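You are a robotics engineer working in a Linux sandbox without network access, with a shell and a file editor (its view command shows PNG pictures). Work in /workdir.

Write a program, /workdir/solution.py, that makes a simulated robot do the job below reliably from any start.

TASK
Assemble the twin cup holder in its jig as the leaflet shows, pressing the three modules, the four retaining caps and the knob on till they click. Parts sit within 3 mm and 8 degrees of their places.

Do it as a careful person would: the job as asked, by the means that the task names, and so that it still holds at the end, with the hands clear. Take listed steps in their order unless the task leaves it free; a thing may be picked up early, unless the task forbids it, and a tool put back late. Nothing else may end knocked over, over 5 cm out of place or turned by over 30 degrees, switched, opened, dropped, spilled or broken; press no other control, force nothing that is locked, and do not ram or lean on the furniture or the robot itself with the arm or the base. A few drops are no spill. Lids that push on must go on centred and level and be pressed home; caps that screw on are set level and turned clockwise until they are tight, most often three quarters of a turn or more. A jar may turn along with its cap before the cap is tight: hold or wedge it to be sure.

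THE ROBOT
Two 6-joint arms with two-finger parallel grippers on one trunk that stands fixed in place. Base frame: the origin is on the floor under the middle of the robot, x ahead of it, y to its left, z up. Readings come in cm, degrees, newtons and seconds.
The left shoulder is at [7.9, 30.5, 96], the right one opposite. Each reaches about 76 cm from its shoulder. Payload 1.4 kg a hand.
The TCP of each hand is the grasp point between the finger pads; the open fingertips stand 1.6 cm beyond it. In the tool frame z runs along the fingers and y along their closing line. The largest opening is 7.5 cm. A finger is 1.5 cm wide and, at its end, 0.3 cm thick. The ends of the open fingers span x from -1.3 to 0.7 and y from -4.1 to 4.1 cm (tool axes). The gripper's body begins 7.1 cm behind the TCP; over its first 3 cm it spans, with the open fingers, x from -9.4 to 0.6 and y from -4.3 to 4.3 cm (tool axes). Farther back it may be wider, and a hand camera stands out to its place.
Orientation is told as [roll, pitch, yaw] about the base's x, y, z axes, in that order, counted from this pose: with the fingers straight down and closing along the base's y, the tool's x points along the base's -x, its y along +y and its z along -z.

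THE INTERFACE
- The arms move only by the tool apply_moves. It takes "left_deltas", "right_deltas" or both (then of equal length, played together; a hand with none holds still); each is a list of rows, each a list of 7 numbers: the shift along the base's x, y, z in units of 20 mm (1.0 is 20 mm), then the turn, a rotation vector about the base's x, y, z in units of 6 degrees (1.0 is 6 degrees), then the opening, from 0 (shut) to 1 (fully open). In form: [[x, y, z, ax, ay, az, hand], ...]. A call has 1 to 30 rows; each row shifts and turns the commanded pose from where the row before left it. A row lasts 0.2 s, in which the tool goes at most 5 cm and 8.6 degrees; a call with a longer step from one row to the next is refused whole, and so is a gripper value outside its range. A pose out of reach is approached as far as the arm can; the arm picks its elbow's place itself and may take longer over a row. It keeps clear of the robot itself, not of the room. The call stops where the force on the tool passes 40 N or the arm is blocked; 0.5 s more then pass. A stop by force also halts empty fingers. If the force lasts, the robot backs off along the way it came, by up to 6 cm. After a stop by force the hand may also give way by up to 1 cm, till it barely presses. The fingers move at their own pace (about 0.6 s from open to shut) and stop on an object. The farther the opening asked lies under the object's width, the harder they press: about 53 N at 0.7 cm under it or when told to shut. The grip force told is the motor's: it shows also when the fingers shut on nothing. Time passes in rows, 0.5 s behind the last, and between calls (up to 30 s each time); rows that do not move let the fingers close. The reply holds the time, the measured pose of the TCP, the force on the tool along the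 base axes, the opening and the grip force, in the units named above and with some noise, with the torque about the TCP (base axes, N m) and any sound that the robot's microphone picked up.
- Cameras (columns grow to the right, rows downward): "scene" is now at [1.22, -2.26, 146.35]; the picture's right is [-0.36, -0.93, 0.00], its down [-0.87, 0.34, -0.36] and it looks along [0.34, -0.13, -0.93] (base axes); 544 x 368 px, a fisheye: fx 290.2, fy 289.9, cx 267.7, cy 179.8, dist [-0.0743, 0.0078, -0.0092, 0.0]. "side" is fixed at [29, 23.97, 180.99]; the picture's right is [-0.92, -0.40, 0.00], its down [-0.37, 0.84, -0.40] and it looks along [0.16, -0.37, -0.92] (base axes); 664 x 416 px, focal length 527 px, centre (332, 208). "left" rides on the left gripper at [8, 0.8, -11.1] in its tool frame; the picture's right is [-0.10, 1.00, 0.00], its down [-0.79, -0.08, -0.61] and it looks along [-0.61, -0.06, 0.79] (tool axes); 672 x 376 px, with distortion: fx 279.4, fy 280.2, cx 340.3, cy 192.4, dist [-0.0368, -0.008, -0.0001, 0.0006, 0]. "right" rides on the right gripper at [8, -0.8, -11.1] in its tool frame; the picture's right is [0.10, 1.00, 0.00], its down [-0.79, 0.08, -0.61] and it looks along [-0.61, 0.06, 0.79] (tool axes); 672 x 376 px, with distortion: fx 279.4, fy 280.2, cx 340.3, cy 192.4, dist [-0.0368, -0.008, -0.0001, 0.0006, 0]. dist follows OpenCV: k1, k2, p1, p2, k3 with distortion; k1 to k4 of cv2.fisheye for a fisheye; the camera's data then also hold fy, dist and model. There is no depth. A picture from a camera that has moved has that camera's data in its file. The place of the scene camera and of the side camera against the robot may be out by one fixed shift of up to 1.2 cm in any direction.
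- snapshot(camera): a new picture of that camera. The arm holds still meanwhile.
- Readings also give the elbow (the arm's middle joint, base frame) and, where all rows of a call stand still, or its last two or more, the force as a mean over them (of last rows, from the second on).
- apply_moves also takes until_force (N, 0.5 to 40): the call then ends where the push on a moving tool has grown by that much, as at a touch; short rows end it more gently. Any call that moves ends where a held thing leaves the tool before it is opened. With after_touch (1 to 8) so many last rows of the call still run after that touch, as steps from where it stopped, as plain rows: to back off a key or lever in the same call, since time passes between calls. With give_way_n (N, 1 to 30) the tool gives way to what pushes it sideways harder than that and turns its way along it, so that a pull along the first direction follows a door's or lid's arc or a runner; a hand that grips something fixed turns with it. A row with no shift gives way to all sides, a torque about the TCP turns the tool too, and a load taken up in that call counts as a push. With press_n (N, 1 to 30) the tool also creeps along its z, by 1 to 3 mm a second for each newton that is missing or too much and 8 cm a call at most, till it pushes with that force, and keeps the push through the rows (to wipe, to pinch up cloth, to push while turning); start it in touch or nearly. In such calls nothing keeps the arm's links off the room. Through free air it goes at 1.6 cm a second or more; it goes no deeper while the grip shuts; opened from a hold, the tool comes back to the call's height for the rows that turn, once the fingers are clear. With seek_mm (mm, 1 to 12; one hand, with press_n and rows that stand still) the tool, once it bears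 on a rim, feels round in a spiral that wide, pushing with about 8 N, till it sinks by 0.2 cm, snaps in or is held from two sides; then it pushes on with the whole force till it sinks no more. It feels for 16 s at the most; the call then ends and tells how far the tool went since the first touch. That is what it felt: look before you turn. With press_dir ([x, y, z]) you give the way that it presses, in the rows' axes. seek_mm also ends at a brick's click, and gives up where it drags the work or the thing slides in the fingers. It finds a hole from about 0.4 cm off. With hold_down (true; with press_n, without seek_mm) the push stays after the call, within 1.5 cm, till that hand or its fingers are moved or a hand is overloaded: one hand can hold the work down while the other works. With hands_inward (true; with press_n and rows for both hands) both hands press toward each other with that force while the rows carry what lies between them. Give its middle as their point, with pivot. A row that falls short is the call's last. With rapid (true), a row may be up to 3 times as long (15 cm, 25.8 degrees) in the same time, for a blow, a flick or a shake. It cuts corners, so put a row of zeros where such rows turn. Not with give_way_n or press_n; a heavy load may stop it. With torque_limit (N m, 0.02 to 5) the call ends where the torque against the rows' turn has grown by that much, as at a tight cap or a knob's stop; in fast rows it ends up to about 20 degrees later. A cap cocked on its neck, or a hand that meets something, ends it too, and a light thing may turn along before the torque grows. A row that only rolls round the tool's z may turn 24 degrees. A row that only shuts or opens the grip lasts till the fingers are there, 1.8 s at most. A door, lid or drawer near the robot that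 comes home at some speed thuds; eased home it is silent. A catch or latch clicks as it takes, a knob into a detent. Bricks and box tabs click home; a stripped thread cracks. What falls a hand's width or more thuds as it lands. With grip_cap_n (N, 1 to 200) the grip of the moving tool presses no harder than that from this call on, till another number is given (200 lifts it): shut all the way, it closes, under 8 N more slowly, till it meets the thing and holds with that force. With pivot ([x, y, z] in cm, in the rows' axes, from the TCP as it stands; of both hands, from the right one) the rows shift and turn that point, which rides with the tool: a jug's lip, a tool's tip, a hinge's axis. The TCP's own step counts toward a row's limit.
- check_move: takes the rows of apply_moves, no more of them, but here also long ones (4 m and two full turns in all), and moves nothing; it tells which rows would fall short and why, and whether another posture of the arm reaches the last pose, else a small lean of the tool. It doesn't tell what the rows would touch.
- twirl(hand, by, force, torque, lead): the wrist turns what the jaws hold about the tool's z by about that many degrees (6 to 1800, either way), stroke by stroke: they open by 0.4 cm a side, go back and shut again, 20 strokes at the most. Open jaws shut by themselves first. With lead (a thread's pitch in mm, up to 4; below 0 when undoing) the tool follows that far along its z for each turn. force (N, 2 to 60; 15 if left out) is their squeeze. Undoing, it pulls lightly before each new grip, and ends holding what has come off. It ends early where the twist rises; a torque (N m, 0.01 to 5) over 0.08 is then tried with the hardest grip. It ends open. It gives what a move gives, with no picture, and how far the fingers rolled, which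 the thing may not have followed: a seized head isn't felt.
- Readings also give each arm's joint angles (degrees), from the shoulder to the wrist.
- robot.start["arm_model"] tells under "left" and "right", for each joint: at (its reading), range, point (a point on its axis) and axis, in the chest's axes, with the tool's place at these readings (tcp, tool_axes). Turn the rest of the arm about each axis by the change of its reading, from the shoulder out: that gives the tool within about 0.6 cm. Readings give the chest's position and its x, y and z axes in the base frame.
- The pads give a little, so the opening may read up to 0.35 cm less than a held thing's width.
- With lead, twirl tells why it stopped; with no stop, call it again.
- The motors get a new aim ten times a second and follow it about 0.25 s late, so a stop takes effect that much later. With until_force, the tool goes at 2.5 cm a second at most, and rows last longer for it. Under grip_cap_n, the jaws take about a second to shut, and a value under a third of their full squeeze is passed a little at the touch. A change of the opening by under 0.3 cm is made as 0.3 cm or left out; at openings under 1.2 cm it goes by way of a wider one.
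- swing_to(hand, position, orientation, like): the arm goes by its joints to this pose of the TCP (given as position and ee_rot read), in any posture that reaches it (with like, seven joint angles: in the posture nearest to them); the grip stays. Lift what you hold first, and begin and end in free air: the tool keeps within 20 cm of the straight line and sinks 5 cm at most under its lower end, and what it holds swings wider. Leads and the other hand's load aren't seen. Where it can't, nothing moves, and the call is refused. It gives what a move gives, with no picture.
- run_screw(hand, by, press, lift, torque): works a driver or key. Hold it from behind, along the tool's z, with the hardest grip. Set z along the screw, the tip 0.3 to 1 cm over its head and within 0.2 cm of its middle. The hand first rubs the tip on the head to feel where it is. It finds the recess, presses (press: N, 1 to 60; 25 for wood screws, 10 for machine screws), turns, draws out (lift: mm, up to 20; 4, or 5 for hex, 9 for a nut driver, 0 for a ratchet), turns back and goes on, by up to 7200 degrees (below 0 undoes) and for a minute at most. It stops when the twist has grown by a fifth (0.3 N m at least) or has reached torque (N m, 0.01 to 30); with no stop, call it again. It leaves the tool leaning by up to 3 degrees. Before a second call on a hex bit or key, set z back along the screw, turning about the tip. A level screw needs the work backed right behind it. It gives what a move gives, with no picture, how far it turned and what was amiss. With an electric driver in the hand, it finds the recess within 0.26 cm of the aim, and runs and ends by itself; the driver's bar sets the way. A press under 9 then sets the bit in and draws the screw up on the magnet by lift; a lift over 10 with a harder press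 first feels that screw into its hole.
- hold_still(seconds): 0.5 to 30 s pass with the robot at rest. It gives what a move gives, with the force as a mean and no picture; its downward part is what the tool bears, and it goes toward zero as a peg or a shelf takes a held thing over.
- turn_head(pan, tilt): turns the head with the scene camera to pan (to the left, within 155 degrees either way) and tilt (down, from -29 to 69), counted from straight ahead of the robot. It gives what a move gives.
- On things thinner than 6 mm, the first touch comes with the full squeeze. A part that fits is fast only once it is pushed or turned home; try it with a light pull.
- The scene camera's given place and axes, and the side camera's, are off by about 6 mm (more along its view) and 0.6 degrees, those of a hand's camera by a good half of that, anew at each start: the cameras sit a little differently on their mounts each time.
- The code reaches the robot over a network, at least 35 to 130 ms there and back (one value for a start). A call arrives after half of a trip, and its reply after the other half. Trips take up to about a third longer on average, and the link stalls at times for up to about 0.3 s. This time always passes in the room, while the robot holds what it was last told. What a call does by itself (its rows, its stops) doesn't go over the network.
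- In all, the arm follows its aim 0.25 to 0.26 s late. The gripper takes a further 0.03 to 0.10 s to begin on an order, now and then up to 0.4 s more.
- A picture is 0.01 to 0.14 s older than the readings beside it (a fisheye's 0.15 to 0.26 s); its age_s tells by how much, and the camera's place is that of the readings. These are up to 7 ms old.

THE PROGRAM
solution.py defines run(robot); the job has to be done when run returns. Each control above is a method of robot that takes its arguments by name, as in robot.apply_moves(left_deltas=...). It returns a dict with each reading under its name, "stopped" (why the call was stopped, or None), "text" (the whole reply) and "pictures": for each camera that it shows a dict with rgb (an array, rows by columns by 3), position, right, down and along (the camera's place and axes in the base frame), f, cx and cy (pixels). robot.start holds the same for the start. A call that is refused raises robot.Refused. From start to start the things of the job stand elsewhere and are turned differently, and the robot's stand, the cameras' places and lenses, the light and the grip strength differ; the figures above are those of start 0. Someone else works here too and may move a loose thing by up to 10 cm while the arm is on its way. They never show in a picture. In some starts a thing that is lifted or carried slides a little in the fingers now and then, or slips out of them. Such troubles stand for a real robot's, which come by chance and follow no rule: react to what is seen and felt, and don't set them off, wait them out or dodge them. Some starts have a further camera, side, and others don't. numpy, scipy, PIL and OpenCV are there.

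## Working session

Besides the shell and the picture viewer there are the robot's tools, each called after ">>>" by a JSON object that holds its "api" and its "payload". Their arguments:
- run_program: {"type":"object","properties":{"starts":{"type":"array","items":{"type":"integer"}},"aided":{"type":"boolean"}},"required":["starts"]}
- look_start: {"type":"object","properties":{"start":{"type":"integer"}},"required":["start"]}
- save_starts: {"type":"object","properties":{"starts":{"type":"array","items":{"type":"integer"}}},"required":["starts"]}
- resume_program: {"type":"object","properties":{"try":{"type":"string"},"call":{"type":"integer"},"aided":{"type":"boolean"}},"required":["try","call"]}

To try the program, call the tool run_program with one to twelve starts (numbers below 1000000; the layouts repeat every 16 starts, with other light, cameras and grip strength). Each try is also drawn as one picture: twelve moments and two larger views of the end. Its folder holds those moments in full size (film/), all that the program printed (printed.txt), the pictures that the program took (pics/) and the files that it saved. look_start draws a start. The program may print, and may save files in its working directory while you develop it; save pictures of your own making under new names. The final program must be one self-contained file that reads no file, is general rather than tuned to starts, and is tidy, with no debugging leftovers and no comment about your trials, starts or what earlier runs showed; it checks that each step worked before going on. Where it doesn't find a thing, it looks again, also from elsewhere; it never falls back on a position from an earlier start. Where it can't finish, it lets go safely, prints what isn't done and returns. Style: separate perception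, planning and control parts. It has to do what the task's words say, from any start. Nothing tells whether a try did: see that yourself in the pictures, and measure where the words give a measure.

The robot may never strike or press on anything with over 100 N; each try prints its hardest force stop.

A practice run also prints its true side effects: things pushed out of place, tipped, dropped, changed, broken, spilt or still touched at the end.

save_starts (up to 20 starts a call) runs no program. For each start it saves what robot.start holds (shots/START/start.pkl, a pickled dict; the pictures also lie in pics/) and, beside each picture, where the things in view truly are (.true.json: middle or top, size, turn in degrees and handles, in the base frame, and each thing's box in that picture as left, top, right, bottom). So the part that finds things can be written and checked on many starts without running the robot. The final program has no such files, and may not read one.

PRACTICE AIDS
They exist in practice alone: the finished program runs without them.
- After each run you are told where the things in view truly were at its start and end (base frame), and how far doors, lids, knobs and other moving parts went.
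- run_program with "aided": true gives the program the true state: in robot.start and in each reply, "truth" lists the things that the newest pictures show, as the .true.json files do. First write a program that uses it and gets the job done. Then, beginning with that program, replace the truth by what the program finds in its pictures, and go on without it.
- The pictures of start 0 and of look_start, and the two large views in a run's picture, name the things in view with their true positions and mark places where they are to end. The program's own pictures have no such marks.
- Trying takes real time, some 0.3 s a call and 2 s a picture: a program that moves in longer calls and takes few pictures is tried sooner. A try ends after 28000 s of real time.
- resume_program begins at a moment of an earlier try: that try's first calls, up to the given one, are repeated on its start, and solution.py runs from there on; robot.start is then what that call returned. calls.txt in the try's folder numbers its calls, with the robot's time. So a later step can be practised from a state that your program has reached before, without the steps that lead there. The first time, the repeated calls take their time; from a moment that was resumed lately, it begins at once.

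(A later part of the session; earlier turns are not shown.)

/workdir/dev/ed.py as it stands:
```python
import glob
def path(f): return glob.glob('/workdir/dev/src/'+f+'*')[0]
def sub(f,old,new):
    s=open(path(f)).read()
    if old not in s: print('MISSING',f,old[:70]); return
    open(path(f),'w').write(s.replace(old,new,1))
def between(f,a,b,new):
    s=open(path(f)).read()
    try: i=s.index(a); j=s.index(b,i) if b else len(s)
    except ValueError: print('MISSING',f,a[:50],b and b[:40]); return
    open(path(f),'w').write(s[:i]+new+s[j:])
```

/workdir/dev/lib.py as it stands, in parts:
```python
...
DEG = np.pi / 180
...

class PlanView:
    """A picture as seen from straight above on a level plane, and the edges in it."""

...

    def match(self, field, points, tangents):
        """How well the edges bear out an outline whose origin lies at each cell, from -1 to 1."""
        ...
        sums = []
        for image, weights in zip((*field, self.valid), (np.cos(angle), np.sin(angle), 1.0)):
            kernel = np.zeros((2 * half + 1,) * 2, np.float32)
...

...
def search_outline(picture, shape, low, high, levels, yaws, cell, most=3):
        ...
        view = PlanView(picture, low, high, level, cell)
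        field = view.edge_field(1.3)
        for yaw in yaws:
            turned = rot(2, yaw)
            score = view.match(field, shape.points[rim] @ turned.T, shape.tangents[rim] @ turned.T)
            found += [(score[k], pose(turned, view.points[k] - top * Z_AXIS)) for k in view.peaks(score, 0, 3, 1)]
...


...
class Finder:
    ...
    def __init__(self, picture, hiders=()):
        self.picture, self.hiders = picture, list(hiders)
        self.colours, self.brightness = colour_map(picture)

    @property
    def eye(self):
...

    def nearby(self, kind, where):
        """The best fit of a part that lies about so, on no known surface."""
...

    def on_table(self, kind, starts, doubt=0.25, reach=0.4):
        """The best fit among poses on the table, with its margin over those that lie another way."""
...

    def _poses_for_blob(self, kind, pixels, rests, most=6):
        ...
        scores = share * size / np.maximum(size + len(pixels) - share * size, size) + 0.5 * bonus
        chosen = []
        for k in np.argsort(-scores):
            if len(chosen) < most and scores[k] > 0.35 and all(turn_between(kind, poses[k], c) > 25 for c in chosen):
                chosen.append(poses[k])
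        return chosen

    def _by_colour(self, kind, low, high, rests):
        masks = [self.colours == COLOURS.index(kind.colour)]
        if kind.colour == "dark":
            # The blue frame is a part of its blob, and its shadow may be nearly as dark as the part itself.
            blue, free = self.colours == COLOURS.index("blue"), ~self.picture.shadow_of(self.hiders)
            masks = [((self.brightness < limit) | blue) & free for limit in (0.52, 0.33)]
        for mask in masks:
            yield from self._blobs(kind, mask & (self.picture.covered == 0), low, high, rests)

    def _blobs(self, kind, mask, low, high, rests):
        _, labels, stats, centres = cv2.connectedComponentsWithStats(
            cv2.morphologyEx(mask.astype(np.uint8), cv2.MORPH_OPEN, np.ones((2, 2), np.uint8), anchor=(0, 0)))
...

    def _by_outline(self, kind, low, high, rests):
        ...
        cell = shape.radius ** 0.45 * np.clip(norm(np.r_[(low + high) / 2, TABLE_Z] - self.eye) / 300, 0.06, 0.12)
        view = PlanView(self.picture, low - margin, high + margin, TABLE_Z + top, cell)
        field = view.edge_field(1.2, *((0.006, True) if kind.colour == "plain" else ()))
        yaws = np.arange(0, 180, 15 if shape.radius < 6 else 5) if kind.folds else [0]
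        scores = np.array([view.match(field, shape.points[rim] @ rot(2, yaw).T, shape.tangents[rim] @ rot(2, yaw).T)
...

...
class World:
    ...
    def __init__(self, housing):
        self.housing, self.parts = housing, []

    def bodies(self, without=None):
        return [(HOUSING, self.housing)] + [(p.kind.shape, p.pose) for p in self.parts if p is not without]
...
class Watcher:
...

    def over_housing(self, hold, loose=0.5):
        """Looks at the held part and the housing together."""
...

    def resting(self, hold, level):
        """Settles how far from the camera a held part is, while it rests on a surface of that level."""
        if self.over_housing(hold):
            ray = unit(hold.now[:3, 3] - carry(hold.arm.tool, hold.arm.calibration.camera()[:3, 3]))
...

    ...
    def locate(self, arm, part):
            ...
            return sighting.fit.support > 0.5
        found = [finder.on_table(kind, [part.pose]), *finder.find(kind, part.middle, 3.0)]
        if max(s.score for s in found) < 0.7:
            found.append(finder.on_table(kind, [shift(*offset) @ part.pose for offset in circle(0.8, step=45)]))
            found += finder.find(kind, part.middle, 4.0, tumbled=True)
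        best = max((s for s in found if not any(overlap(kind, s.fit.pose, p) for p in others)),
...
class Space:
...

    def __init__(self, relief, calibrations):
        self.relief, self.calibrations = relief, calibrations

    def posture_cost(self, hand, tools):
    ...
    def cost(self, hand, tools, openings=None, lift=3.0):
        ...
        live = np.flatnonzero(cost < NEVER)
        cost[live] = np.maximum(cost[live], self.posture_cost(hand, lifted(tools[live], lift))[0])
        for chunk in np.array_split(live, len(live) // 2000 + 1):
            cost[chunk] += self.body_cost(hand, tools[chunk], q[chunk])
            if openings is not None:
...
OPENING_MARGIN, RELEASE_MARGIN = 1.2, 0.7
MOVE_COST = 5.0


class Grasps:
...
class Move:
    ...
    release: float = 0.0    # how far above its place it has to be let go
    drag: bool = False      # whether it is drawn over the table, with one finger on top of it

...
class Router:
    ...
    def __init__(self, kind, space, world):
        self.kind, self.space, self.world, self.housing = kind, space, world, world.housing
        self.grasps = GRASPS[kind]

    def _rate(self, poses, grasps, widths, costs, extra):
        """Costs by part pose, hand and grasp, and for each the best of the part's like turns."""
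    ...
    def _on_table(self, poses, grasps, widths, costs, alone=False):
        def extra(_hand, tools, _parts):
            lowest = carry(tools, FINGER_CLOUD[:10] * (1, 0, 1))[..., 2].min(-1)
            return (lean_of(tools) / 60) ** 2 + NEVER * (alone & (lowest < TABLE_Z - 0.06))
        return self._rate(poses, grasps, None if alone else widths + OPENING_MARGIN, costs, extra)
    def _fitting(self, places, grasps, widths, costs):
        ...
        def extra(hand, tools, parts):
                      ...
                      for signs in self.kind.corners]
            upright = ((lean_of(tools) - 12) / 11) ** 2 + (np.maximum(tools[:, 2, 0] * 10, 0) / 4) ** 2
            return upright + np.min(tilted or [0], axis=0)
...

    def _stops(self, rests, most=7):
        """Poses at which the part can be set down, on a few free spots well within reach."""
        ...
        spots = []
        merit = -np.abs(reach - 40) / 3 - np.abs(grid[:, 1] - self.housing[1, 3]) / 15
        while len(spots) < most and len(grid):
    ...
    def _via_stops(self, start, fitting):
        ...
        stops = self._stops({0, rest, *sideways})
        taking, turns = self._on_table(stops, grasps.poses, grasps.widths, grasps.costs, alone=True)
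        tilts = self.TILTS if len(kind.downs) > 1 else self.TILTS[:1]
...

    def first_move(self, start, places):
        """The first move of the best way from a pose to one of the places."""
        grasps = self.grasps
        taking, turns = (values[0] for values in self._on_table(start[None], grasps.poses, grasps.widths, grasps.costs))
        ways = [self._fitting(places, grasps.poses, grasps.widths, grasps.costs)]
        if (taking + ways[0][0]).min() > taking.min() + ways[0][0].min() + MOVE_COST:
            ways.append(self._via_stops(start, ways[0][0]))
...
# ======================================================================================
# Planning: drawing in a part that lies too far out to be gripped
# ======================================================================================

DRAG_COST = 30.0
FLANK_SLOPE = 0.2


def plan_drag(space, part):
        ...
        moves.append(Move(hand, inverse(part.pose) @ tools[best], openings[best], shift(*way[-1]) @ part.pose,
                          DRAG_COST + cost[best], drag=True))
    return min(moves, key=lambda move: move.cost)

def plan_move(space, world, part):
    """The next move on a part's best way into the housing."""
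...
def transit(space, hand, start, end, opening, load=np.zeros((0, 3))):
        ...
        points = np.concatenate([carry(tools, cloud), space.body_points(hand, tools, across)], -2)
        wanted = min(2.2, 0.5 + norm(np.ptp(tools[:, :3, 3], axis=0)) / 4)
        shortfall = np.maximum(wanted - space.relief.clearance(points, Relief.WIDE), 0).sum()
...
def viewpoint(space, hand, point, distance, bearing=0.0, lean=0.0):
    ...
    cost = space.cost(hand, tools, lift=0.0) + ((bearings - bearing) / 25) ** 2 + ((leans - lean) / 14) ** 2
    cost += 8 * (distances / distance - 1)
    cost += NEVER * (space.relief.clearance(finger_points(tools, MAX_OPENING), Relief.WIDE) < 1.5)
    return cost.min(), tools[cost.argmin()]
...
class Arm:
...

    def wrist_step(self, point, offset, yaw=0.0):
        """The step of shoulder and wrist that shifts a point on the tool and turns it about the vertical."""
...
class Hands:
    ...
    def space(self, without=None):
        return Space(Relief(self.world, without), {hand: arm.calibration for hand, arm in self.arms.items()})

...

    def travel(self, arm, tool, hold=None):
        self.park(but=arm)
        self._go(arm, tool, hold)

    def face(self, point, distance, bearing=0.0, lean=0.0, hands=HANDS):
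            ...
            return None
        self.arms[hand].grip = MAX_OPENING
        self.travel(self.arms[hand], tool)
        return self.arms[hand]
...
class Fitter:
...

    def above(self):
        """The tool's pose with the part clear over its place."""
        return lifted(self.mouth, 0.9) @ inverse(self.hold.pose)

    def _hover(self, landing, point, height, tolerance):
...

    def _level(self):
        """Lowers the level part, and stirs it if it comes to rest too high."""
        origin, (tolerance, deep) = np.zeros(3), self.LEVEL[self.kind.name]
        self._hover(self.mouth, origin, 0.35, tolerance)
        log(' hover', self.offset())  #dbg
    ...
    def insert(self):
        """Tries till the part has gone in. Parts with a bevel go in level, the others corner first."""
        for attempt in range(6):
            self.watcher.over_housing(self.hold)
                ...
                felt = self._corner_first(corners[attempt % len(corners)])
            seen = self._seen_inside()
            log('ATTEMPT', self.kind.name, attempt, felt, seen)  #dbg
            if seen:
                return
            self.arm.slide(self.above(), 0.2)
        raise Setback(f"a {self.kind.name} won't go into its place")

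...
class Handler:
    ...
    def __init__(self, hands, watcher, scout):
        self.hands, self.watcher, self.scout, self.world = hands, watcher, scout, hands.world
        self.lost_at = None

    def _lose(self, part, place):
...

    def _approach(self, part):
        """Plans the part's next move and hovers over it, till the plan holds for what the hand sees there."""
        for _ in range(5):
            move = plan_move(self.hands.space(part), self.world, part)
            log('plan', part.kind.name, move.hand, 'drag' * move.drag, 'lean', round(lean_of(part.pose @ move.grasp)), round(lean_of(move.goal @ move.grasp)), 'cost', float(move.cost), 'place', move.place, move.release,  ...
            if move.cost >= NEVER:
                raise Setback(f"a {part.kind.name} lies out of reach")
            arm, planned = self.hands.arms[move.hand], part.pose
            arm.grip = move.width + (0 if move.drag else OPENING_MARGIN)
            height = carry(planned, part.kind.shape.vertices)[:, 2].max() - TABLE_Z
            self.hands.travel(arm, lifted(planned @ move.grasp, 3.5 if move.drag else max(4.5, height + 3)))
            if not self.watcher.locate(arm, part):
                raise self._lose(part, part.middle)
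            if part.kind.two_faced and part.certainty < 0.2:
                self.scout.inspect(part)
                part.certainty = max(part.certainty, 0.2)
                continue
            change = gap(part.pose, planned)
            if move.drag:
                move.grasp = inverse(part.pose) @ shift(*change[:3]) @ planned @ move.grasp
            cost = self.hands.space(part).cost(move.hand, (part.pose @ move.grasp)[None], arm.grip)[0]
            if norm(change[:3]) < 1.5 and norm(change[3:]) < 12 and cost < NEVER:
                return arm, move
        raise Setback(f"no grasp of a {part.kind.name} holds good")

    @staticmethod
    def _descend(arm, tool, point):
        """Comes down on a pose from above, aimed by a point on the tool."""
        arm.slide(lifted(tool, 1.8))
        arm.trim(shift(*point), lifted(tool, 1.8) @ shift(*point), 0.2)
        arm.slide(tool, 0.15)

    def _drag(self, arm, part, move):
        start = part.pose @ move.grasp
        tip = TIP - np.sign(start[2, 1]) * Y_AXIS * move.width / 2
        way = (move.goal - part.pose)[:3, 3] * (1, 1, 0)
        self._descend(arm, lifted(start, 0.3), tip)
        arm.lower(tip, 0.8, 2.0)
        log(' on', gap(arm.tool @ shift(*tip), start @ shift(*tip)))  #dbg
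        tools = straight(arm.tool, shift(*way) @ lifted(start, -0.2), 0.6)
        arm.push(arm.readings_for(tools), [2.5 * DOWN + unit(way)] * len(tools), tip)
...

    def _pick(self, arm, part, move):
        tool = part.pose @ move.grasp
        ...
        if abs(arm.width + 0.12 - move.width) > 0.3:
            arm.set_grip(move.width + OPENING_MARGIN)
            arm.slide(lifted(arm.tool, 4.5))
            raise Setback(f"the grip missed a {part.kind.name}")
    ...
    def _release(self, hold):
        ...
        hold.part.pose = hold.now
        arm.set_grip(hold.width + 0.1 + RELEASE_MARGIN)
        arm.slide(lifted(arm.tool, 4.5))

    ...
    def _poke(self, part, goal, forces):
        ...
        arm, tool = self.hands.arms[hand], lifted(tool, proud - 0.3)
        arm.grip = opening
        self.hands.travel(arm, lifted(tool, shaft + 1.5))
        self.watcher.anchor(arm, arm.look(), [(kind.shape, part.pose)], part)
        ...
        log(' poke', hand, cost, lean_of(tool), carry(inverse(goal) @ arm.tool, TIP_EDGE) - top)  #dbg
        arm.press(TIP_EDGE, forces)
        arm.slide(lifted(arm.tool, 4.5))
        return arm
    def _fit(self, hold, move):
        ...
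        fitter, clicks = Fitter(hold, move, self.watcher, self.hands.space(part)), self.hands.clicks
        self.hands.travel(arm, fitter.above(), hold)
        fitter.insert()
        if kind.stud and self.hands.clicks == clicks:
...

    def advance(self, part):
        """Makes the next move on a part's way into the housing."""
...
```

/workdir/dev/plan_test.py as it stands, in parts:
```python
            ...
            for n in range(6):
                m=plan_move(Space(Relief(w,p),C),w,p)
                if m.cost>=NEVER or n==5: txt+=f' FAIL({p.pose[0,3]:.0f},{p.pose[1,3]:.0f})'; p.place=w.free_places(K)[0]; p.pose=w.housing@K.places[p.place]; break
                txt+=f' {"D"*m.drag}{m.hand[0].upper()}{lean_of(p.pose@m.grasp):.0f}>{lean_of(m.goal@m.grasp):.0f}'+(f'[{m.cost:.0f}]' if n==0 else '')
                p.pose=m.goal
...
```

View /tmp/a.png

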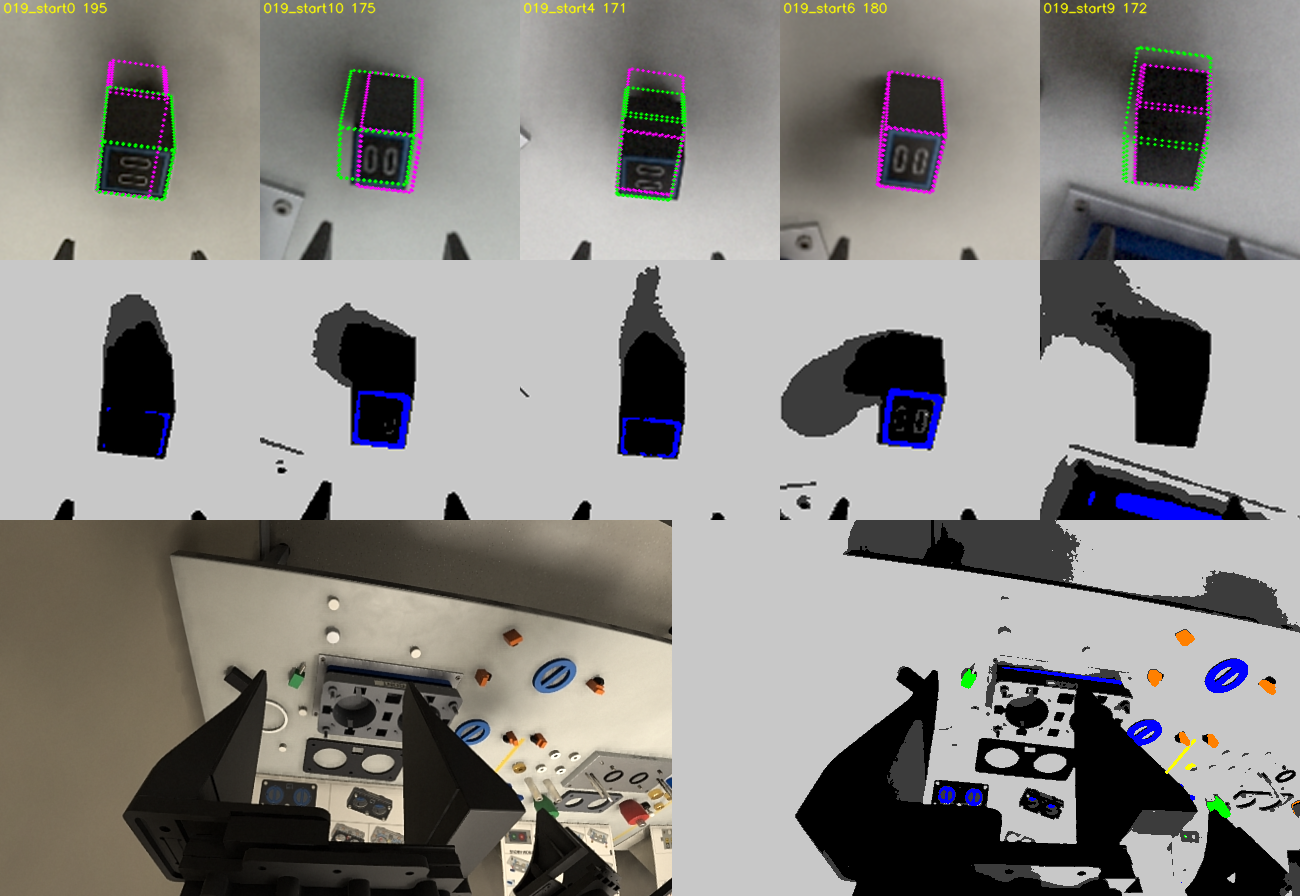

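```bash
cd /workdir/dev && cat > e2.py <<'E'
from ed import *
between('45','class PlanView:','    def match(','''def edge_field(grey, valid, full=0.04, sharp=False, blur=1.25):
    """Each pixel's edge as a vector at twice its angle, of length one at full contrast.

    If only sharp edges are wanted, an edge counts by how much it stands out of the shading about it.
    """
    tone = cv2.GaussianBlur(np.log(grey + 25), (0, 0), blur)
    across, down = (cv2.Sobel(tone, -1, *order) * (blur / 8) for order in ((1, 0), (0, 1)))
    size = np.hypot(across, down) + 1e-6
    own = size - sharp * cv2.morphologyEx(size, cv2.MORPH_OPEN, cv2.getStructuringElement(cv2.MORPH_ELLIPSE, (7, 7)))
    scale = valid * own ** 2 / (own ** 2 + full ** 2) / size ** 2
    return (across ** 2 - down ** 2) * scale, 2 * across * down * scale


class PlanView:
    """A picture as seen from straight above on a level plane, and the edges in it."""

    def __init__(self, picture, low, high, height, cell, **edge_options):
        self.cell = cell
        xs, ys = (np.arange(a, b, cell) for a, b in zip(low, high))
        self.points = np.stack(np.broadcast_arrays(xs[None], ys[:, None], height), -1)
        self.pixels = picture.project(self.points)
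        self.valid = picture.shows(self.pixels, 1).astype(np.float32)
        self.field = edge_field(picture.sample(picture.tone, self.pixels).mean(2), self.valid, **edge_options)

''')
sub('45','def match(self, field, points, tangents):','def match(self, points, tangents):')
sub('45','zip((*field, self.valid)','zip((*self.field, self.valid)')
sub('45','        field = view.edge_field(1.3)\n','')
sub('45','view.match(field, ','view.match(')
sub('47','''        view = PlanView(self.picture, low - margin, high + margin, TABLE_Z + top, cell)
        field = view.edge_field(1.2, *((0.006, True) if kind.colour == "plain" else ()))
''','''        faint = {"full": 0.006, "sharp": True} if kind.colour == "plain" else {}
        view = PlanView(self.picture, low - margin, high + margin, TABLE_Z + top, cell, **faint)
''')
sub('47','view.match(field, ','view.match(')
sub('47','''        self.colours, self.brightness = colour_map(picture)
''','''        self.colours, self.brightness = colour_map(picture)
        self.edges = edge_field(picture.tone.mean(2), picture.covered == 0, 0.015, True)
''')
between('47','    def nearby(','    def on_table(self, kind, starts','''    def aligned(self, kind, where, reach):
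        """How well a part's edges meet those in the picture when it is shifted within reach, and its best pose."""
        picture, shape = self.picture, kind.shape
        index, middle = shape.seen_edges(carry(inverse(where), self.eye)), carry(where, shape.centre)
        pixels, normals = picture.normals(carry(where, shape.points[index]), shape.tangents[index] @ where[:3, :3].T)
        offsets = np.stack(np.meshgrid(*[np.arange(-reach, reach + 0.01, 0.1)] * 2, [0.0]), -1).reshape(-1, 3)
        moved = pixels + (picture.project(middle + offsets) - picture.project(middle))[:, None]
        columns, rows = np.clip(moved + 0.5, 0, picture.size - 1).astype(int).T
        angles = 2 * np.arctan2(normals[:, 1], normals[:, 0])
        scores = (np.cos(angles) @ self.edges[0][rows, columns] + np.sin(angles) @ self.edges[1][rows, columns])
        return scores.max() / len(index), shift(*offsets[scores.argmax()]) @ where

    def nearby(self, kind, where):
        """The best fit of a part that lies about so, on no known surface."""
        starts, prior = (where, self.aligned(kind, where, 1.0)[1]), spread((0.6, 0.6, 0.2), 5)
        return max((self.judge(kind, start, prior, 0.35) for start in starts), key=lambda s: s.fit.support)

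''')
sub('47','''        chosen = []
        for k in np.argsort(-scores):
            if len(chosen) < most and scores[k] > 0.35 and all(turn_between(kind, poses[k], c) > 25 for c in chosen):
                chosen.append(poses[k])
        return chosen
''','''        ranked = poses[np.argsort(-scores)[:(scores > 0.35).sum()]]
        if kind.colour == "dark":       # its shadow is a part of the blob
            ranked = [where for _, where in sorted((self.aligned(kind, p, 1.2) for p in ranked), key=lambda o: -o[0])]
        chosen = []
        for where in ranked:
            if len(chosen) < most and all(turn_between(kind, where, other) > 25 for other in chosen):
                chosen.append(where)
        return chosen
''')
between('47','    def _by_colour(','        _, labels, stats','''    def _by_colour(self, kind, low, high, rests):
        mask = self.colours == COLOURS.index(kind.colour)
        if kind.colour == "dark":
            mask = (self.brightness < 0.38) | (self.colours == COLOURS.index("blue"))
            mask &= ~self.picture.shadow_of(self.hiders)
        mask &= self.picture.covered == 0
''')
sub('57','''        found = [finder.on_table(kind, [part.pose]), *finder.find(kind, part.middle, 3.0)]''','''        found = [finder.on_table(kind, [part.pose, finder.aligned(kind, part.pose, 1.5)[1]]),
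                 *finder.find(kind, part.middle, 3.0)]''')
sub('57','''            found.append(finder.on_table(kind, [shift(*offset) @ part.pose for offset in circle(0.8, step=45)]))
''','')
E
python3 e2.py; python3 build.py debug; cat > t9.py <<'E'
from vf import *
import glob
for d in sorted(glob.glob('/workdir/runs/019_*')):
    F=fits(d.split('/')[-1]); out=[]
    for i,(kw,p) in enumerate(F):
        n,w=kw['bodies'][0]
        if n in('charger',) and kw['what']=='locate':
            f=Finder(p,[]); K=KINDS[n]; t0=time.time()
            S=f.find(K,carry(w,K.shape.centre),3.)
            if not S or S[0].score<.7: S+=f.find(K,carry(w,K.shape.centre),4.,True)*(n=='charger')
            if not S: out.append(f'{n[0]}{i}:none'); continue
            s=max(S,key=lambda s:s.score)
            out.append(f"{n[0]}{i}:{s.score:.2f} d{norm(s.middle-carry(w,K.shape.centre)):.1f} t{turn_between(K,s.fit.pose,w):.0f} {time.time()-t0:.1f}s")
    print(d[-10:],*out,sep=' | ')
E
python3 t9.py;  python3 sv.py 0,1,2,3,4,5,6 charger | tr '\n' ' ' | cut -c1-1500
```

```text
019_start0 | c174:0.85 d0.0 t0 0.2s | c176:0.82 d0.0 t0 0.2s | c178:0.76 d0.3 t2 0.2s | c195:0.83 d0.5 t119 0.2s | c196:0.88 d0.0 t0 0.2s | c197:0.74 d0.0 t0 0.2s
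19_start10 | c170:0.88 d0.0 t0 0.3s | c172:0.85 d0.0 t0 0.3s | c175:0.75 d0.3 t0 0.3s
019_start2 | c184:0.73 d0.0 t0 0.2s | c185:0.89 d0.0 t180 0.2s | c188:0.59 d0.0 t0 0.7s
019_start4 | c166:0.51 d1.1 t174 0.7s | c168:0.79 d0.0 t0 0.3s | c171:0.79 d2.0 t88 0.3s | c173:0.79 d2.0 t87 0.3s | c175:0.75 d1.9 t87 0.3s
019_start6 | c175:0.78 d0.0 t0 0.2s | c177:0.82 d0.0 t0 0.3s | c180:0.72 d0.2 t1 0.3s
019_start9 | c172:0.78 d0.0 t0 0.2s | c174:0.85 d0.0 t0 0.3s | c177:0.82 d0.0 t0 0.2s
start 0  charge 2.2s 0.87[1.0] 0.27(4,10) 0.25(14,-1)  | start 1  charge 2.2s 0.90[0.7] 0.29(12,-4)  | start 2  charge 1.1s 0.92[0.9] 0.28(-13,21)  | start 3  charge 1.4s 0.87[1.9]  | start 4  charge 1.5s 0.83[2.2] 0.37(14,16) 0.26(12,-4)  | start 5  charge 2.1s 0.85[0.8] 0.43(12,-3)  | start 6  charge 1.7s 0.92[0.8]  | 
```

```bash
cd /workdir/dev && cat > e3.py <<'E'
from ed import *
# ---- world: failures
sub('55','''        self.housing, self.parts = housing, []
''','''        self.housing, self.parts = housing, []
        self.failures = []      # (hand, tool pose) pairs from which something went wrong
''')
sub('60','''    def __init__(self, relief, calibrations):
        self.relief, self.calibrations = relief, calibrations
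''','''    def __init__(self, world, calibrations, without=None):
        self.relief, self.calibrations, self.failures = Relief(world, without), calibrations, world.failures

    def blind(self, tools, points):
        """Whether something stands between each tool's camera and its point."""
        eyes = carry(tools, camera_mount("left")[:3, 3] * (1, 0, 1))
        lines = points[..., None, :] + np.linspace(0.06, 1, 16)[:, None] * (eyes - points)[..., None, :]
        return self.relief.clearance(lines, Relief.NEAR) < 0

    def repeats(self, hand, tools):
        """How often something went wrong from about each pose."""
        return sum((norm(tools[:, :3, 3] - tool[:3, 3], axis=1) < 3.5) & ((tools[:, :3, :3] * tool[:3, :3]).sum((1, 2)) > 2.8)
                   for other, tool in self.failures if other == hand)
''')
sub('60','''        cost[live] = np.maximum(cost[live], self.posture_cost(hand, lifted(tools[live], lift))[0])
''','''        cost[live] = np.maximum(cost[live], self.posture_cost(hand, lifted(tools[live], lift))[0])
        cost[live] += 4 * self.repeats(hand, tools[live])
''')
sub('72','Space(Relief(self.world, without), {hand: arm.calibration for hand, arm in self.arms.items()})','Space(self.world, {hand: arm.calibration for hand, arm in self.arms.items()}, without)')
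# ---- router
sub('62','MOVE_COST = 5.0\n','MOVE_COST = 5.0\nHOVER = 4.5      # how far over a grasp the hand stops to look\n')
sub('62','''            return (lean_of(tools) / 60) ** 2 + NEVER * (alone & (lowest < TABLE_Z - 0.06))''',
'''            blind = self.space.blind(lifted(tools, HOVER), carry(tools, PAD) * (1, 1, 0) + (TABLE_Z + 0.5) * Z_AXIS)
            return (lean_of(tools) / 60) ** 2 + 5 * blind + NEVER * (alone & (lowest < TABLE_Z - 0.06))''')
sub('62','((lean_of(tools) - 12) / 11) ** 2','((lean_of(tools) - 12) / 8.5) ** 2')
sub('62','''    def first_move(self, start, places):
        """The first move of the best way from a pose to one of the places."""
        grasps = self.grasps
        taking, turns = (values[0] for values in self._on_table(start[None], grasps.poses, grasps.widths, grasps.costs))
        ways = [self._fitting(places, grasps.poses, grasps.widths, grasps.costs)]
''','''    def ease(self, poses):
        """For each pose, the cost of the best grasp of the part there."""
        return self._on_table(poses)[0].min((1, 2))

    def first_move(self, start):
        """The first move of the best way from a pose to one of the free places."""
        grasps = self.grasps
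        taking, turns = (values[0] for values in self._on_table(start[None]))
        ways = [self._fitting(self.world.free_places(self.kind))]
''')
between('62','    def _rate(','    def _stops(','''    def _rate(self, poses, margin, extra):
        """Costs by part pose, hand and grasp, and for each the best of the part's like turns.

        The fingers count if it is given by what margin they open.
        """
        turns, grasps, costs = self.kind.symmetries, self.grasps.poses, self.grasps.costs
        total = np.full((len(poses), len(HANDS), len(grasps), len(turns)), NEVER, np.float32)
        ups = np.einsum("sj,kji->ski", poses[:, 2, :3], turns[:, :3, :3])
        level = np.abs(ups @ grasps[:, :3, 1].T) < 0.4
        s, k, g = np.nonzero(level & (ups @ grasps[:, :3, 2].T < -0.4) & (costs < NEVER))
        parts = (poses[:, None] @ turns)[s, k]
        tools = parts @ grasps[g]
        for h, hand in enumerate(HANDS):
            cost = self.space.cost(hand, tools, margin and self.grasps.widths[g] + margin) + costs[g]
            cost[cost < NEVER] += extra(hand, tools[cost < NEVER], parts[cost < NEVER])
            total[s, h, g, k] = cost
        return total.min(-1), total.argmin(-1)

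    def _on_table(self, poses, alone=False):
        def extra(_hand, tools, _parts):
            lowest = carry(tools, FINGER_CLOUD[:10] * (1, 0, 1))[..., 2].min(-1)
            blind = self.space.blind(lifted(tools, HOVER), carry(tools, PAD))
            return (lean_of(tools) / 60) ** 2 + 5 * blind + NEVER * (alone & (lowest < TABLE_Z - 0.06))
        return self._rate(poses, None if alone else OPENING_MARGIN, extra)

    def _fitting(self, places):
        """The best cost of fitting the part by hand and grasp, and the goal, place and release height for it."""
        grasps, heights = self.grasps, np.arange(0, self.kind.spare + 0.01, 0.5)
        options = list(itertools.product(places, heights))
        poses = np.array([self.world.housing @ lifted(self.kind.places[place], height) for place, height in options])

        def extra(hand, tools, parts):
            tilted = [self.space.posture_cost(hand, parts @ self.kind.tilted(signs) @ inverse(parts) @ tools)[0]
                      for signs in self.kind.corners]
            upright = ((lean_of(tools) - 12) / 8.5) ** 2 + (np.maximum(tools[:, 2, 0] * 10, 0) / 4) ** 2
            return upright + np.min(tilted or [0], axis=0)

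        cost, turns = self._rate(poses, RELEASE_MARGIN, extra)
        cost += np.array([0.6 * height for _, height in options])[:, None, None]
        best = cost.argmin(0)

        def move(h, g, grasp, total):
            place, height = options[best[h, g]]
            goal = self.world.housing @ self.kind.places[place] @ self.kind.symmetries[turns[best[h, g], h, g]]
            return Move(HANDS[h], grasp, grasps.widths[g], goal @ grasps.poses[g] @ inverse(grasp), total, place, height)
        return cost.min(0), move

''')
sub('62','self.kind, self.space, self.world, self.housing = kind, space, world, world.housing\n        self.grasps = GRASPS[kind]','self.kind, self.space, self.world, self.grasps = kind, space, world, GRASPS[kind]')
sub('62','self.housing[1, 3]','self.world.housing[1, 3]')
sub('62','self._on_table(stops, grasps.poses, grasps.widths, grasps.costs, alone=True)','self._on_table(stops, alone=True)')
# ---- drags
between('63','def plan_move(',None,'''def draw_point(part, way):
    """Where shut fingers can draw a part along from: in a hole that lies in line with that way, else on its top."""
    line = part.middle + np.outer(np.arange(0, part.kind.shape.radius, 0.1), way)
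    free = part.kind.shape.distance(carry(inverse(part.pose), line))
    hole = np.flatnonzero(free[:np.flatnonzero(np.r_[True, free < 0]).max()] > 1.0)
    if len(hole):
        return np.r_[line[hole[-1], :2], TABLE_Z], 1.0
    skin = carry(part.pose, part.kind.shape.skin)
    return skin[skin[:, 2] > skin[:, 2].max() - 0.1].mean(0), 0.0


def plan_shift(router, part):
    """The best move that draws a part along with shut fingers to where it is easier to grip, or None."""
    space, kind = router.space, part.kind
    swerves, leans, rolls = (grid.ravel() for grid in np.meshgrid(
        np.arange(-40, 41, 20), np.arange(0, 61, 7.5), np.arange(-90, 91, 30)))
    skin, moves = carry(part.pose, kind.shape.skin[::5]), []
    for angle, hand in itertools.product(np.arange(0, 360, 90 if kind.name == "bezel" else 45), HANDS):
        way = rot(2, angle + heading(part.pose) * kind.flat) @ X_AXIS
        point, slack = draw_point(part, way)
        away = point - BASE[hand]
        axes = attitude(np.arctan2(away[1], away[0]) / DEG + swerves, leans) @ rot(2, rolls)
        tools = pose(axes, point - axes @ TIP)
        tools[:, 2, 3] += point[2] - finger_points(tools, np.zeros(len(tools)))[..., 2].min(1)
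        free = kind.shape.distance(finger_points(inverse(part.pose) @ tools, np.zeros(len(tools)))).min(1)
        cost = space.cost(hand, tools, 0.0) + (leans / 30) ** 2 + NEVER * (free < 0.3 * slack - 0.1)
        for length in (1.5, 3.0, 4.5, 6.0, 7.5, 9.0):
            cost = np.maximum(cost, space.cost(hand, shift(*way * (length + slack)) @ tools, 0.0))
            heights = space.relief.height(skin + way * length, Relief.TIGHT)
            if cost.min() >= NEVER or heights.max() > TABLE_Z + 0.1 or router.world.room(skin + way * length).min() < 1:
                break
            moves.append(Move(hand, inverse(part.pose) @ tools[cost.argmin()], 0.0, shift(*way * length) @ part.pose,
                              cost.min() + 0.2 * length + 4 * (not slack), drag=way * (length + slack)))
    if not moves:
        return None
    goals = np.array([move.goal for move in moves])
    shorts = np.array([shift(*-0.8 * unit(move.drag)) @ move.goal for move in moves])
    ease = np.minimum(router.ease(goals), NEVER) + np.minimum(router.ease(shorts), 30) / 4
    best = min(zip(moves, ease), key=lambda option: option[0].cost + option[1])[0]
    best.cost += SHIFT_COST[kind.flat] + router.first_move(best.goal).cost
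    return best


def plan_move(space, world, part):
    """The next move on a part's best way into the housing."""
    router = Router(part.kind, space, world)
    moves = [router.first_move(part.pose)]
    if moves[0].cost > SHIFT_COST[part.kind.flat] + 12 and not part.aloft:
        moves.append(plan_shift(router, part))
    if moves[0].cost > DRAG_COST and min(norm(part.middle[:2] - BASE[hand][:2]) for hand in HANDS) > 58:
        moves.append(plan_drag(space, part))
    return min(filter(None, moves), key=lambda move: move.cost)


''')
sub('63','DRAG_COST = 30.0\n','DRAG_COST = 30.0\nSHIFT_COST = {True: 5.0, False: 25.0}       # for flat parts, and for those that may tip over\n')
sub('63','DRAG_COST + cost[best], drag=True))','DRAG_COST + cost[best], drag=way[-1]))')
sub('63','# Planning: drawing in a part that lies too far out to be gripped','# Planning: drawing a part over the table to where it can be gripped')
sub('62','''    drag: bool = False      # whether it is drawn over the table, with one finger on top of it''','''    drag: np.ndarray = None     # the fingers' way, if they don't grip the part but draw it over the table''')
sub('64','''        wanted = min(2.2, 0.5 + norm(np.ptp(tools[:, :3, 3], axis=0)) / 4)''','''        wanted = min(2.2 + 0.1 * np.ptp(cloud, axis=0).max() * bool(len(load)), 0.5 + norm(np.ptp(tools[:, :3, 3], axis=0)) / 4)''')
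sub('66','''    cost += 8 * (distances / distance - 1)
''','''    cost += 8 * (distances / distance - 1) + 10 * space.blind(tools, point + 0.5 * Z_AXIS)
''')
E
python3 e3.py; python3 build.py debug; sed -i 's/Space(Relief(w,p),C)/Space(w,C,p)/; s/"D"\*m.drag/"D"*(m.drag is not None)/' plan_test.py; (python3 plan_test.py 0 1 2 3 4 5 6 7 > /tmp/p1.txt &  python3 plan_test.py 8 9 10 11 12 13 14 15 > /tmp/p2.txt; wait); cat /tmp/p1.txt /tmp/p2.txt
```

```text
0 6s mat L0>0[6] R15>15^1.0 |grip L15>15[6] R10>10^1.0 |grip DL68>68[34] L45>45 R10>10^1.0 |grip L5>5[7] R20>20^1.0 |grip L55>55[12] R20>20^1.0 |grip L40>40[10] R25>25^1.0 |lamp R0>0[14] L50>35 R15>15^1.0 |ring L35>35[6] R15>15 |beze R12>12[12]
1 8s mat L10>10[8] R20>20^1.0 |grip DL65>65[48] L50>50 R15>15^1.0 |grip L0>0[7] L15>15^1.0 |grip L40>40[9] R20>20^1.0 |grip L50>50[13] R30>30^1.0 |dimm R20>20[15] L50>35 R20>20^1.0 |lamp DR0>0[44] R0>0 L50>35 R15>15^1.0 |ring L45>45[8] R20>20 |beze R19>19[14]
2 5s mat L0>0[12] R35>35 R10>10^1.0 |grip L20>20[6] R10>10^1.0 |grip L0>0[7] R20>20^1.0 |grip L50>45[16] R25>25^1.0 |dimm R20>20[15] R50>35 R20>20^1.0 |lamp R40>40[17] R50>35 R15>15^1.0 |char R35>35[14] R25>55 R10>10^0.5 |ring R40>40[6] R15>15 |beze R48>48[27] R25>25
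3 7s mat L0>0[6] R15>15^1.0 |grip L35>35[7] R10>10^1.0 |grip L10>10[6] R10>10^1.0 |grip L5>5[7] R20>20^1.0 |grip L55>55[12] R20>20^1.0 |grip L10>10[9] R25>25^1.0 |dimm R40>40[28] L50>35 R15>15^1.0 |lamp DR55>55[31] R40>40 L50>35 R15>15^1.0 |ring L50>50[7] R15>15 |beze DR52>52[33] L50>50 R20>20 |knob R50>50[7] R10>10
4 5s grip L5>5[6] R10>10^1.0 |grip L50>50[7] R10>10^1.0 |grip L55>55[13] R20>20^1.0 |grip L5>5[14] L30>30^1.0 |dimm R25>25[28] L50>35 R20>20^1.0 |lamp R10>10[14] L50>35 R15>15^1.0 |ring L50>50[9] L20>20 |ring R40>40[6] R15>15 |beze R40>40[14] R15>15
5 6s mat R0>0[7] R10>10^1.0 |mat DL72>72[50] L50>50 L25>25^1.0 |grip L20>20[6] R10>10^1.0 |grip L55>55[10] R10>10^1.0 |grip L10>10[9] R25>25^1.0 |dimm R0>0[14] R50>35 R15>15^1.0 |lamp R15>15[14] L50>35 R15>15^1.0 |char R10>10[13] L50>35 R10>10^0.5 |ring L45>45[6] R15>15 |ring R45>45[6] R15>15 |beze R32>32[23] R15>15
6 4s mat L15>15[6] R15>15^1.0 |grip L55>55[8] R10>10^1.0 |grip L0>0[6] R10>10^1.0 |grip DL75>75[37] L50>50 R20>20^1.0 |grip L20>20[10] R25>25^1.0 |dimm R10>10[14] L50>35 R15>15^1.0 |ring L40>40[6] R15>15 |ring R40>40[6] R15>15 |beze R6>6[11]
7 5s mat R35>35[7] R10>10^1.0 |grip L25>25[6] R10>10^1.0 |grip L15>15[8] R20>20^1.0 |grip DL58>58[31] L55>55 R20>20 |grip L0>0[10] R25>25^1.0 |dimm R15>15[16] L50>35 R20>20^1.0 |char R0>0[14] R50>35 R10>10^0.5 |ring L50>50[7] R15>15 |beze R42>42[22] R15>15
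8 8s mat R45>45[8] R20>20^1.0 |grip L25>25[7] R20>20^1.0 |grip L15>15[9] R25>25^1.0 |lamp DR75>75[36] DR50>50 R25>25 L50>35 R15>15^1.0 |char R0>0[13] R50>35 R10>10^0.5 |ring R45>45[6] R15>15 |ring L50>50[7] R15>15 |beze R19>19[13]
9 6s mat L0>0[11] R25>25^1.0 |grip L5>5[6] R10>10^1.0 |grip L55>55[11] R20>20^1.0 |grip DL50>50[30] L25>25 R25>25^1.0 |lamp R15>15[14] R50>35 R10>10^1.0 |char R25>25[14] L50>35 R10>10^0.5 |ring R45>45[6] R15>15 |beze R13>13[12] |cap R50>50[8] R15>15
10 4s grip L15>15[6] R10>10^1.0 |grip L50>50[11] R20>20^1.0 |grip L0>0[7] R20>20^1.0 |dimm R20>20[14] L50>35 R15>15^1.0 |ring R50>50[7] R15>15 |ring R50>50[7] R15>15 |beze R13>13[13] |cap R50>50[7] R10>10
11 6s mat R50>50[9] R15>15^1.0 |grip L55>55[12] R20>20 |grip L25>25[11] R25>25^1.0 |dimm R15>15[15] L50>35 R20>20^1.0 |lamp R0>0[14] R50>35 R15>15^1.0 |char R0>0[13] R50>35 R10>10^0.5 |ring L50>50[7] R15>15 |ring R40>40[6] R15>15 |beze DR38>38[22] R45>45 R15>15
12 6s grip L40>40[7] R10>10^1.0 |grip L10>10[6] R10>10^1.0 |grip L15>15[7] R20>20^1.0 |grip L0>0[9] R25>25^1.0 |dimm R40>40[27] R50>35 R15>15^1.0 |lamp R0>0[14] R50>35 R15>15^1.0 |char DR72>72[38] R45>45 R50>35 R10>10^0.5 |ring L50>50[7] R15>15 |beze R13>13[12] |cap R50>50[7] R10>10
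13 5s mat L0>0[7] R15>15^1.0 |grip L0>0[7] R20>20^1.0 |grip DL60>60[32] L45>45 R20>20 |grip L0>0[10] R25>25^1.0 |dimm R20>20[15] L50>35 R20>20^1.0 |lamp R45>45[17] R50>35 R15>15^1.0 |beze R30>30[14]
14 5s mat L0>0[13] R40>40 R10>10^1.0 |grip L50>50[14] R30>30^1.0 |dimm DR63>63[36] R45>45 L50>35 R20>20^1.0 |char R20>20[13] R50>35 R10>10^0.5 |ring L50>50[8] L20>20 |beze R50>50[18] R25>25
15 6s mat L0>0[12] R40>40 R15>15^1.0 |grip L30>30[7] R10>10^1.0 |grip L10>10[9] R25>25^1.0 |dimm R40>40[15] L50>35 R15>15^1.0 |lamp DR72>72[36] R45>45 R50>35 R15>15^1.0 |ring L40>40[6] R15>15 |beze R13>13[12]
```

```bash
cd /workdir/dev && cat > e4.py <<'E'
from ed import *
between('85','    def _approach(','    def _pick(','''    def _approach(self, part):
        """Plans the part's next move and hovers over it, till the plan holds for what the hand sees there."""
        for _ in range(5):
            space = self.hands.space(part)
            move = plan_move(space, self.world, part)
            log('plan', part.kind.name, move.hand, 'drag' * (move.drag is not None), 'lean', round(lean_of(part.pose @ move.grasp)), round(lean_of(move.goal @ move.grasp)), 'cost', float(move.cost), 'place', move.place, move.release, 'pad', carry(move.grasp, PAD))  #dbg
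            if move.cost >= NEVER:
                raise Setback(f"a {part.kind.name} lies out of reach")
            arm, planned, gripping = self.hands.arms[move.hand], part.pose @ move.grasp, move.drag is None
            opening, before = move.width + gripping * OPENING_MARGIN, part.pose
            hover = lifted(planned, max(HOVER, np.ptp(carry(before, part.kind.shape.vertices)[:, 2]) + 3) if gripping else 3.5)
            self.trying = arm.hand, planned
            hidden = space.blind(hover, carry(planned, PAD)) and self.hands.face(part.middle, 22, hands=[arm.hand])
            if not hidden:
                self.hands.travel(arm, hover, opening=opening)
            if not self.watcher.locate(arm, part):
                raise self._lose(part, part.middle)
            if part.kind.two_faced and part.certainty < 0.2:
                self.scout.inspect(part)
                part.certainty = max(part.certainty, 0.2)
                continue
            change = gap(part.pose @ move.grasp, planned)
            if not gripping:
                move.grasp = inverse(part.pose) @ shift(*change[:3]) @ planned
            cost = self.hands.space(part).cost(move.hand, (part.pose @ move.grasp)[None], opening)[0]
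            if norm(change[:3]) < 1.5 and norm(change[3:]) < 12 and cost < NEVER:
                if hidden:
                    self.hands.travel(arm, hover, opening=opening)
                    self.watcher.anchor(arm, arm.look())
                return arm, move
        raise Setback(f"no grasp of a {part.kind.name} holds good")

    @staticmethod
    def _descend(arm, tool, point):
        """Comes down on a pose from above, aimed by a point on the tool."""
        arm.slide(lifted(tool, 1.8))
        arm.trim(shift(*point), lifted(tool, 1.8) @ shift(*point), 0.2)
        arm.slide(tool, 0.15)
        short = carry(arm.tool, point)[2] - carry(tool, point)[2]
        if short > 0.25:
            arm.lower(point, short, 0.3)

    def _drag(self, arm, part, move):
        start = part.pose @ move.grasp
        tip = TIP - np.sign(start[2, 1]) * Y_AXIS * move.width / 2
        self._descend(arm, lifted(start, 0.3), tip)
        arm.lower(tip, 0.8, 2.0)
        log(' on', gap(arm.tool @ shift(*tip), start @ shift(*tip)))  #dbg
        tools = straight(arm.tool, shift(*move.drag) @ lifted(start, -0.2), 0.6)
        arm.push(arm.readings_for(tools), [2.5 * DOWN + unit(move.drag)] * len(tools), tip)
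        log(' dragged', gap(arm.tool @ shift(*tip), start @ shift(*tip)), move.drag)  #dbg
        arm.relax()
        arm.rise(HOVER)
        self._lose(part, part.middle + 0.6 * move.drag)

''')
sub('85','''        self.lost_at = None
''','''        self.lost_at = None     # where a part that is missing was last known to be
        self.trying = None      # the hand and the tool pose of the step in hand
''')
sub('85','''            arm.set_grip(move.width + OPENING_MARGIN)
            arm.slide(lifted(arm.tool, 4.5))''','''            arm.set_grip(move.width + OPENING_MARGIN)
            arm.rise(HOVER)''')
sub('85','''        arm.set_grip(hold.width + 0.1 + RELEASE_MARGIN)
        arm.slide(lifted(arm.tool, 4.5))''','''        arm.set_grip(hold.width + 0.1 + RELEASE_MARGIN)
        arm.rise(HOVER)''')
sub('85','''        arm.press(TIP_EDGE, forces)
        arm.slide(lifted(arm.tool, 4.5))''','''        arm.press(TIP_EDGE, forces)
        arm.rise(HOVER)''')
sub('85','''        arm.grip = opening
        self.hands.travel(arm, lifted(tool, shaft + 1.5))''','''        self.trying = hand, tool
        self.hands.travel(arm, lifted(tool, shaft + 1.5), opening=opening)''')
sub('85','''        self.hands.travel(arm, fitter.above(), hold)
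''','''        self.trying = arm.hand, move.goal @ move.grasp
        self.hands.travel(arm, fitter.above(3.0), hold)
''')
between('85','    def advance(',None,'''    def _carry(self, arm, part, move):
        hold, origin = self._pick(arm, part, move), part.pose
        try:
            arm.rise(4.0)
            if not self.watcher.in_hand(hold, arm.look(), 1.5) and part.kind.flat:
                raise Setback(f"a {part.kind.name} does not sit in the fingers as it should")
            if move.place is None:
                self._set_down(hold, move.goal)
            else:
                self._fit(hold, move)
        except Setback:
            if hold.firm:
                self._set_down(hold, origin)
            elif not arm.grip:
                self._lose(part, carry(hold.now, part.kind.shape.centre))
            raise

    def advance(self, part):
        """Makes the next move on a part's way into the housing. What fails is tried another way next time."""
        self.trying = None
        try:
            arm, move = self._approach(part)
            (self._carry if move.drag is None else self._drag)(arm, part, move)
        except Setback:
            self.world.failures += filter(None, [self.trying])
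            raise


''')
sub('70','''    def wrist_step(''','''    def rise(self, height):
        """Lifts the tool, and makes up for what the soft joints fall short of that."""
        goal = lifted(self.tool, height)
        self.slide(goal, 0.4)
        for _ in range(2):
            if goal[2, 3] - self.tool[2, 3] > 0.8:
                self.slide(lifted(goal, (goal[2, 3] - self.tool[2, 3]) / 2), 0.4)

    def wrist_step(''')
sub('72','''    def travel(self, arm, tool, hold=None):
        self.park(but=arm)
''','''    def travel(self, arm, tool, hold=None, opening=None):
        """Brings one hand to a pose, with the other out of its way."""
        self.park(but=arm)
        arm.grip = arm.grip if opening is None else opening
''')
sub('72','''        self.arms[hand].grip = MAX_OPENING
        self.travel(self.arms[hand], tool)''','''        self.travel(self.arms[hand], tool, opening=MAX_OPENING)''')
# ---- fitter
sub('80','''    def above(self):
        """The tool's pose with the part clear over its place."""
        return lifted(self.mouth, 0.9) @ inverse(self.hold.pose)
''','''    def above(self, more=0.0):
        """The tool's pose with the part clear over its place."""
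        return lifted(self.mouth, 0.9 + more) @ inverse(self.hold.pose)

    def _close_in(self):
        """Comes down from well above the place, once the housing and the part show together."""
        for more in (3.0, 6.0, 9.0):
            if more > 3:
                self.arm.slide(self.above(more))
            anchored, held = self.watcher.over_housing(self.hold, 1.5, 0.8)
            if self.kind.flat and not held:
                raise Setback(f"a {self.kind.name} does not sit in the fingers as it should")
            if anchored:
                self.arm.slide(self.above())
                return
        raise Setback("the housing can't be made out")
''')
sub('80','''    def _level(self):
        """Lowers the level part, and stirs it if it comes to rest too high."""''','''    def _level(self, aside):
        """Lowers the level part, aimed so far aside, and stirs it if it comes to rest too high."""''')
sub('80','self._hover(self.mouth, origin, 0.35, tolerance)','self._hover(self.mouth @ shift(*aside), origin, 0.35, tolerance)')
between('80','        for attempt in range(6):','            seen = self._seen_inside()','''        self._close_in()
        aside = np.zeros(2)
        for attempt in range(6):
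            self.watcher.over_housing(self.hold)
            if not self.kind.flat and attempt % 3 == 0:
                self._sound()
                self.watcher.over_housing(self.hold)
            if self.kind.name in self.LEVEL and not (self.kind.corners and attempt % 3 == 2):
                felt = self._level(aside)
            else:
                corners = self._corners()
                felt = self._corner_first(corners[attempt % len(corners)])
''')
sub('80','''            if seen:
                return
''','''            if seen:
                return
            aside = -0.1 * unit(self.offset()[:2])
''')
between('57','    def over_housing(','    def resting(','''    def over_housing(self, hold, loose=0.5, doubt=0.3):
        """Looks at the housing and the held part together, and tells of each whether it shows."""
        picture = hold.arm.look()
        anchored = self.anchor(hold.arm, picture, [(hold.part.kind.shape, hold.now)], hold.part, doubt)
        return anchored, self.in_hand(hold, picture, loose, [(HOUSING, self.world.housing)])

''')
sub('57','        if self.over_housing(hold):','        if self.over_housing(hold)[0]:')
E
python3 e4.py; python3 build.py debug; grep -n "anchor" /workdir/runs/019_start0/out.txt | sed -n '75,140p' | awk '{printf "%s:%s/%s ", $1,$4,$5}'; echo; awk '/plan bezel/{f=1} f&&/ anchor /{printf "%s|", $0} /DONE bezel/{f=0; print ""}' /workdir/runs/019_start{0,9,10}/out.txt | tr -s ' ' | cut -c1-500
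```

```text
406:685:.89/383 408:688:.96/397 413:703:.96/377 418:709:.86/285 434:767:.92/332 439:779:.96/328 442:784:.95/331 445:787:.94/326 452:794:.93/310 456:798:.94/353 458:802:.94/500 465:816:.93/493 485:886:.96/377 487:890:.95/214 489:895:.86/157 491:904:.91/240 492:908:.89/418 493:910:.89/260 494:912:.86/361 495:918:.93/374 496:920:.92/376 497:922:.91/398 498:925:.66/205 499:927:.95/549 500:929:.96/561 501:931:.87/253 502:933:.93/150 505:941:.95/200 514:972:.92/305 518:977:.89/326 521:981:.91/325 532:994:.92/312 536:998:.94/371 538:1001:.93/491 545:1015:.94/477 554:1032:.84/337 562:1044:.77/333 566:1048:.79/309 578:1067:.82/404 586:1080:.79/355 590:1085:.74/404 595:1090:.64/180 603:1108:.47/98 616:1121:.88/56 620:1125:.72/114 625:1131:.68/184 630:1140:.64/428 632:1147:.75/318 635:1151:.72/398 644:1162:.73/363 651:1170:.73/429 656:1175:.68/260 661:1190:.82/499 664:1195:.77/499 667:1199:.82/481 675:1204:.85/416 679:1208:.67/531 688:1225:.78/248 691:1230:.68/213 694:1234:.75/239 706:1247:.74/243 712:1254:.90/260 721:1270:.77/475 723:1276:.64/458 726:1280:.67/547 739:1294:.62/508 
1090 anchor #228 .64 180 [.42 -.15 .02 .03 .12 -.06]|1108 anchor #231 .47 98 [-.23 .02 .04 -.68 -.17 -.17]|1121 anchor #233 .88 56 [.15 .02 .08 -1.40 .23 -.56]|1125 anchor #235 .72 114 [.05 .01 .19 -.42 1.30 -.57]|
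972 anchor #209 .66 176 [.14 -.00 -.20 -.55 .19 -.12]|987 anchor #212 .79 71 [.00 .03 .20 .12 -.42 -1.09]|1004 anchor #214 .93 90 [.02 .04 .19 -1.54 -.62 -.42]|1009 anchor #216 .89 109 [-.05 -.01 .31 -.72 .02 -.25]|
1049 anchor #215 .81 106 [.16 -.02 .07 -.55 -.69 -.12]|1055 anchor #217 .72 222 [-.06 .09 -.05 -.50 1.93 -.46]|1061 anchor #218 .78 139 [.25 .03 .19 .54 .44 -.66]|1066 anchor #220 .77 215 [.00 .03 .09 .06 .76 -.06]|1072 anchor #221 .80 138 [.27 .03 .20 .61 .52 -.70]|1077 anchor #223 .71 217 [.03 .09 .13 -.45 1.82 -.42]|1083 anchor #224 .81 142 [.24 .04 .21 .59 .39 -.64]|1088 anchor #226 .75 217 [.01 .11 .15 -.58 1.79 -.48]|1094 anchor #227 .72 128 [.22 .01 .14 .14 .04 -.41]|1109 anchor #230 .88 
```

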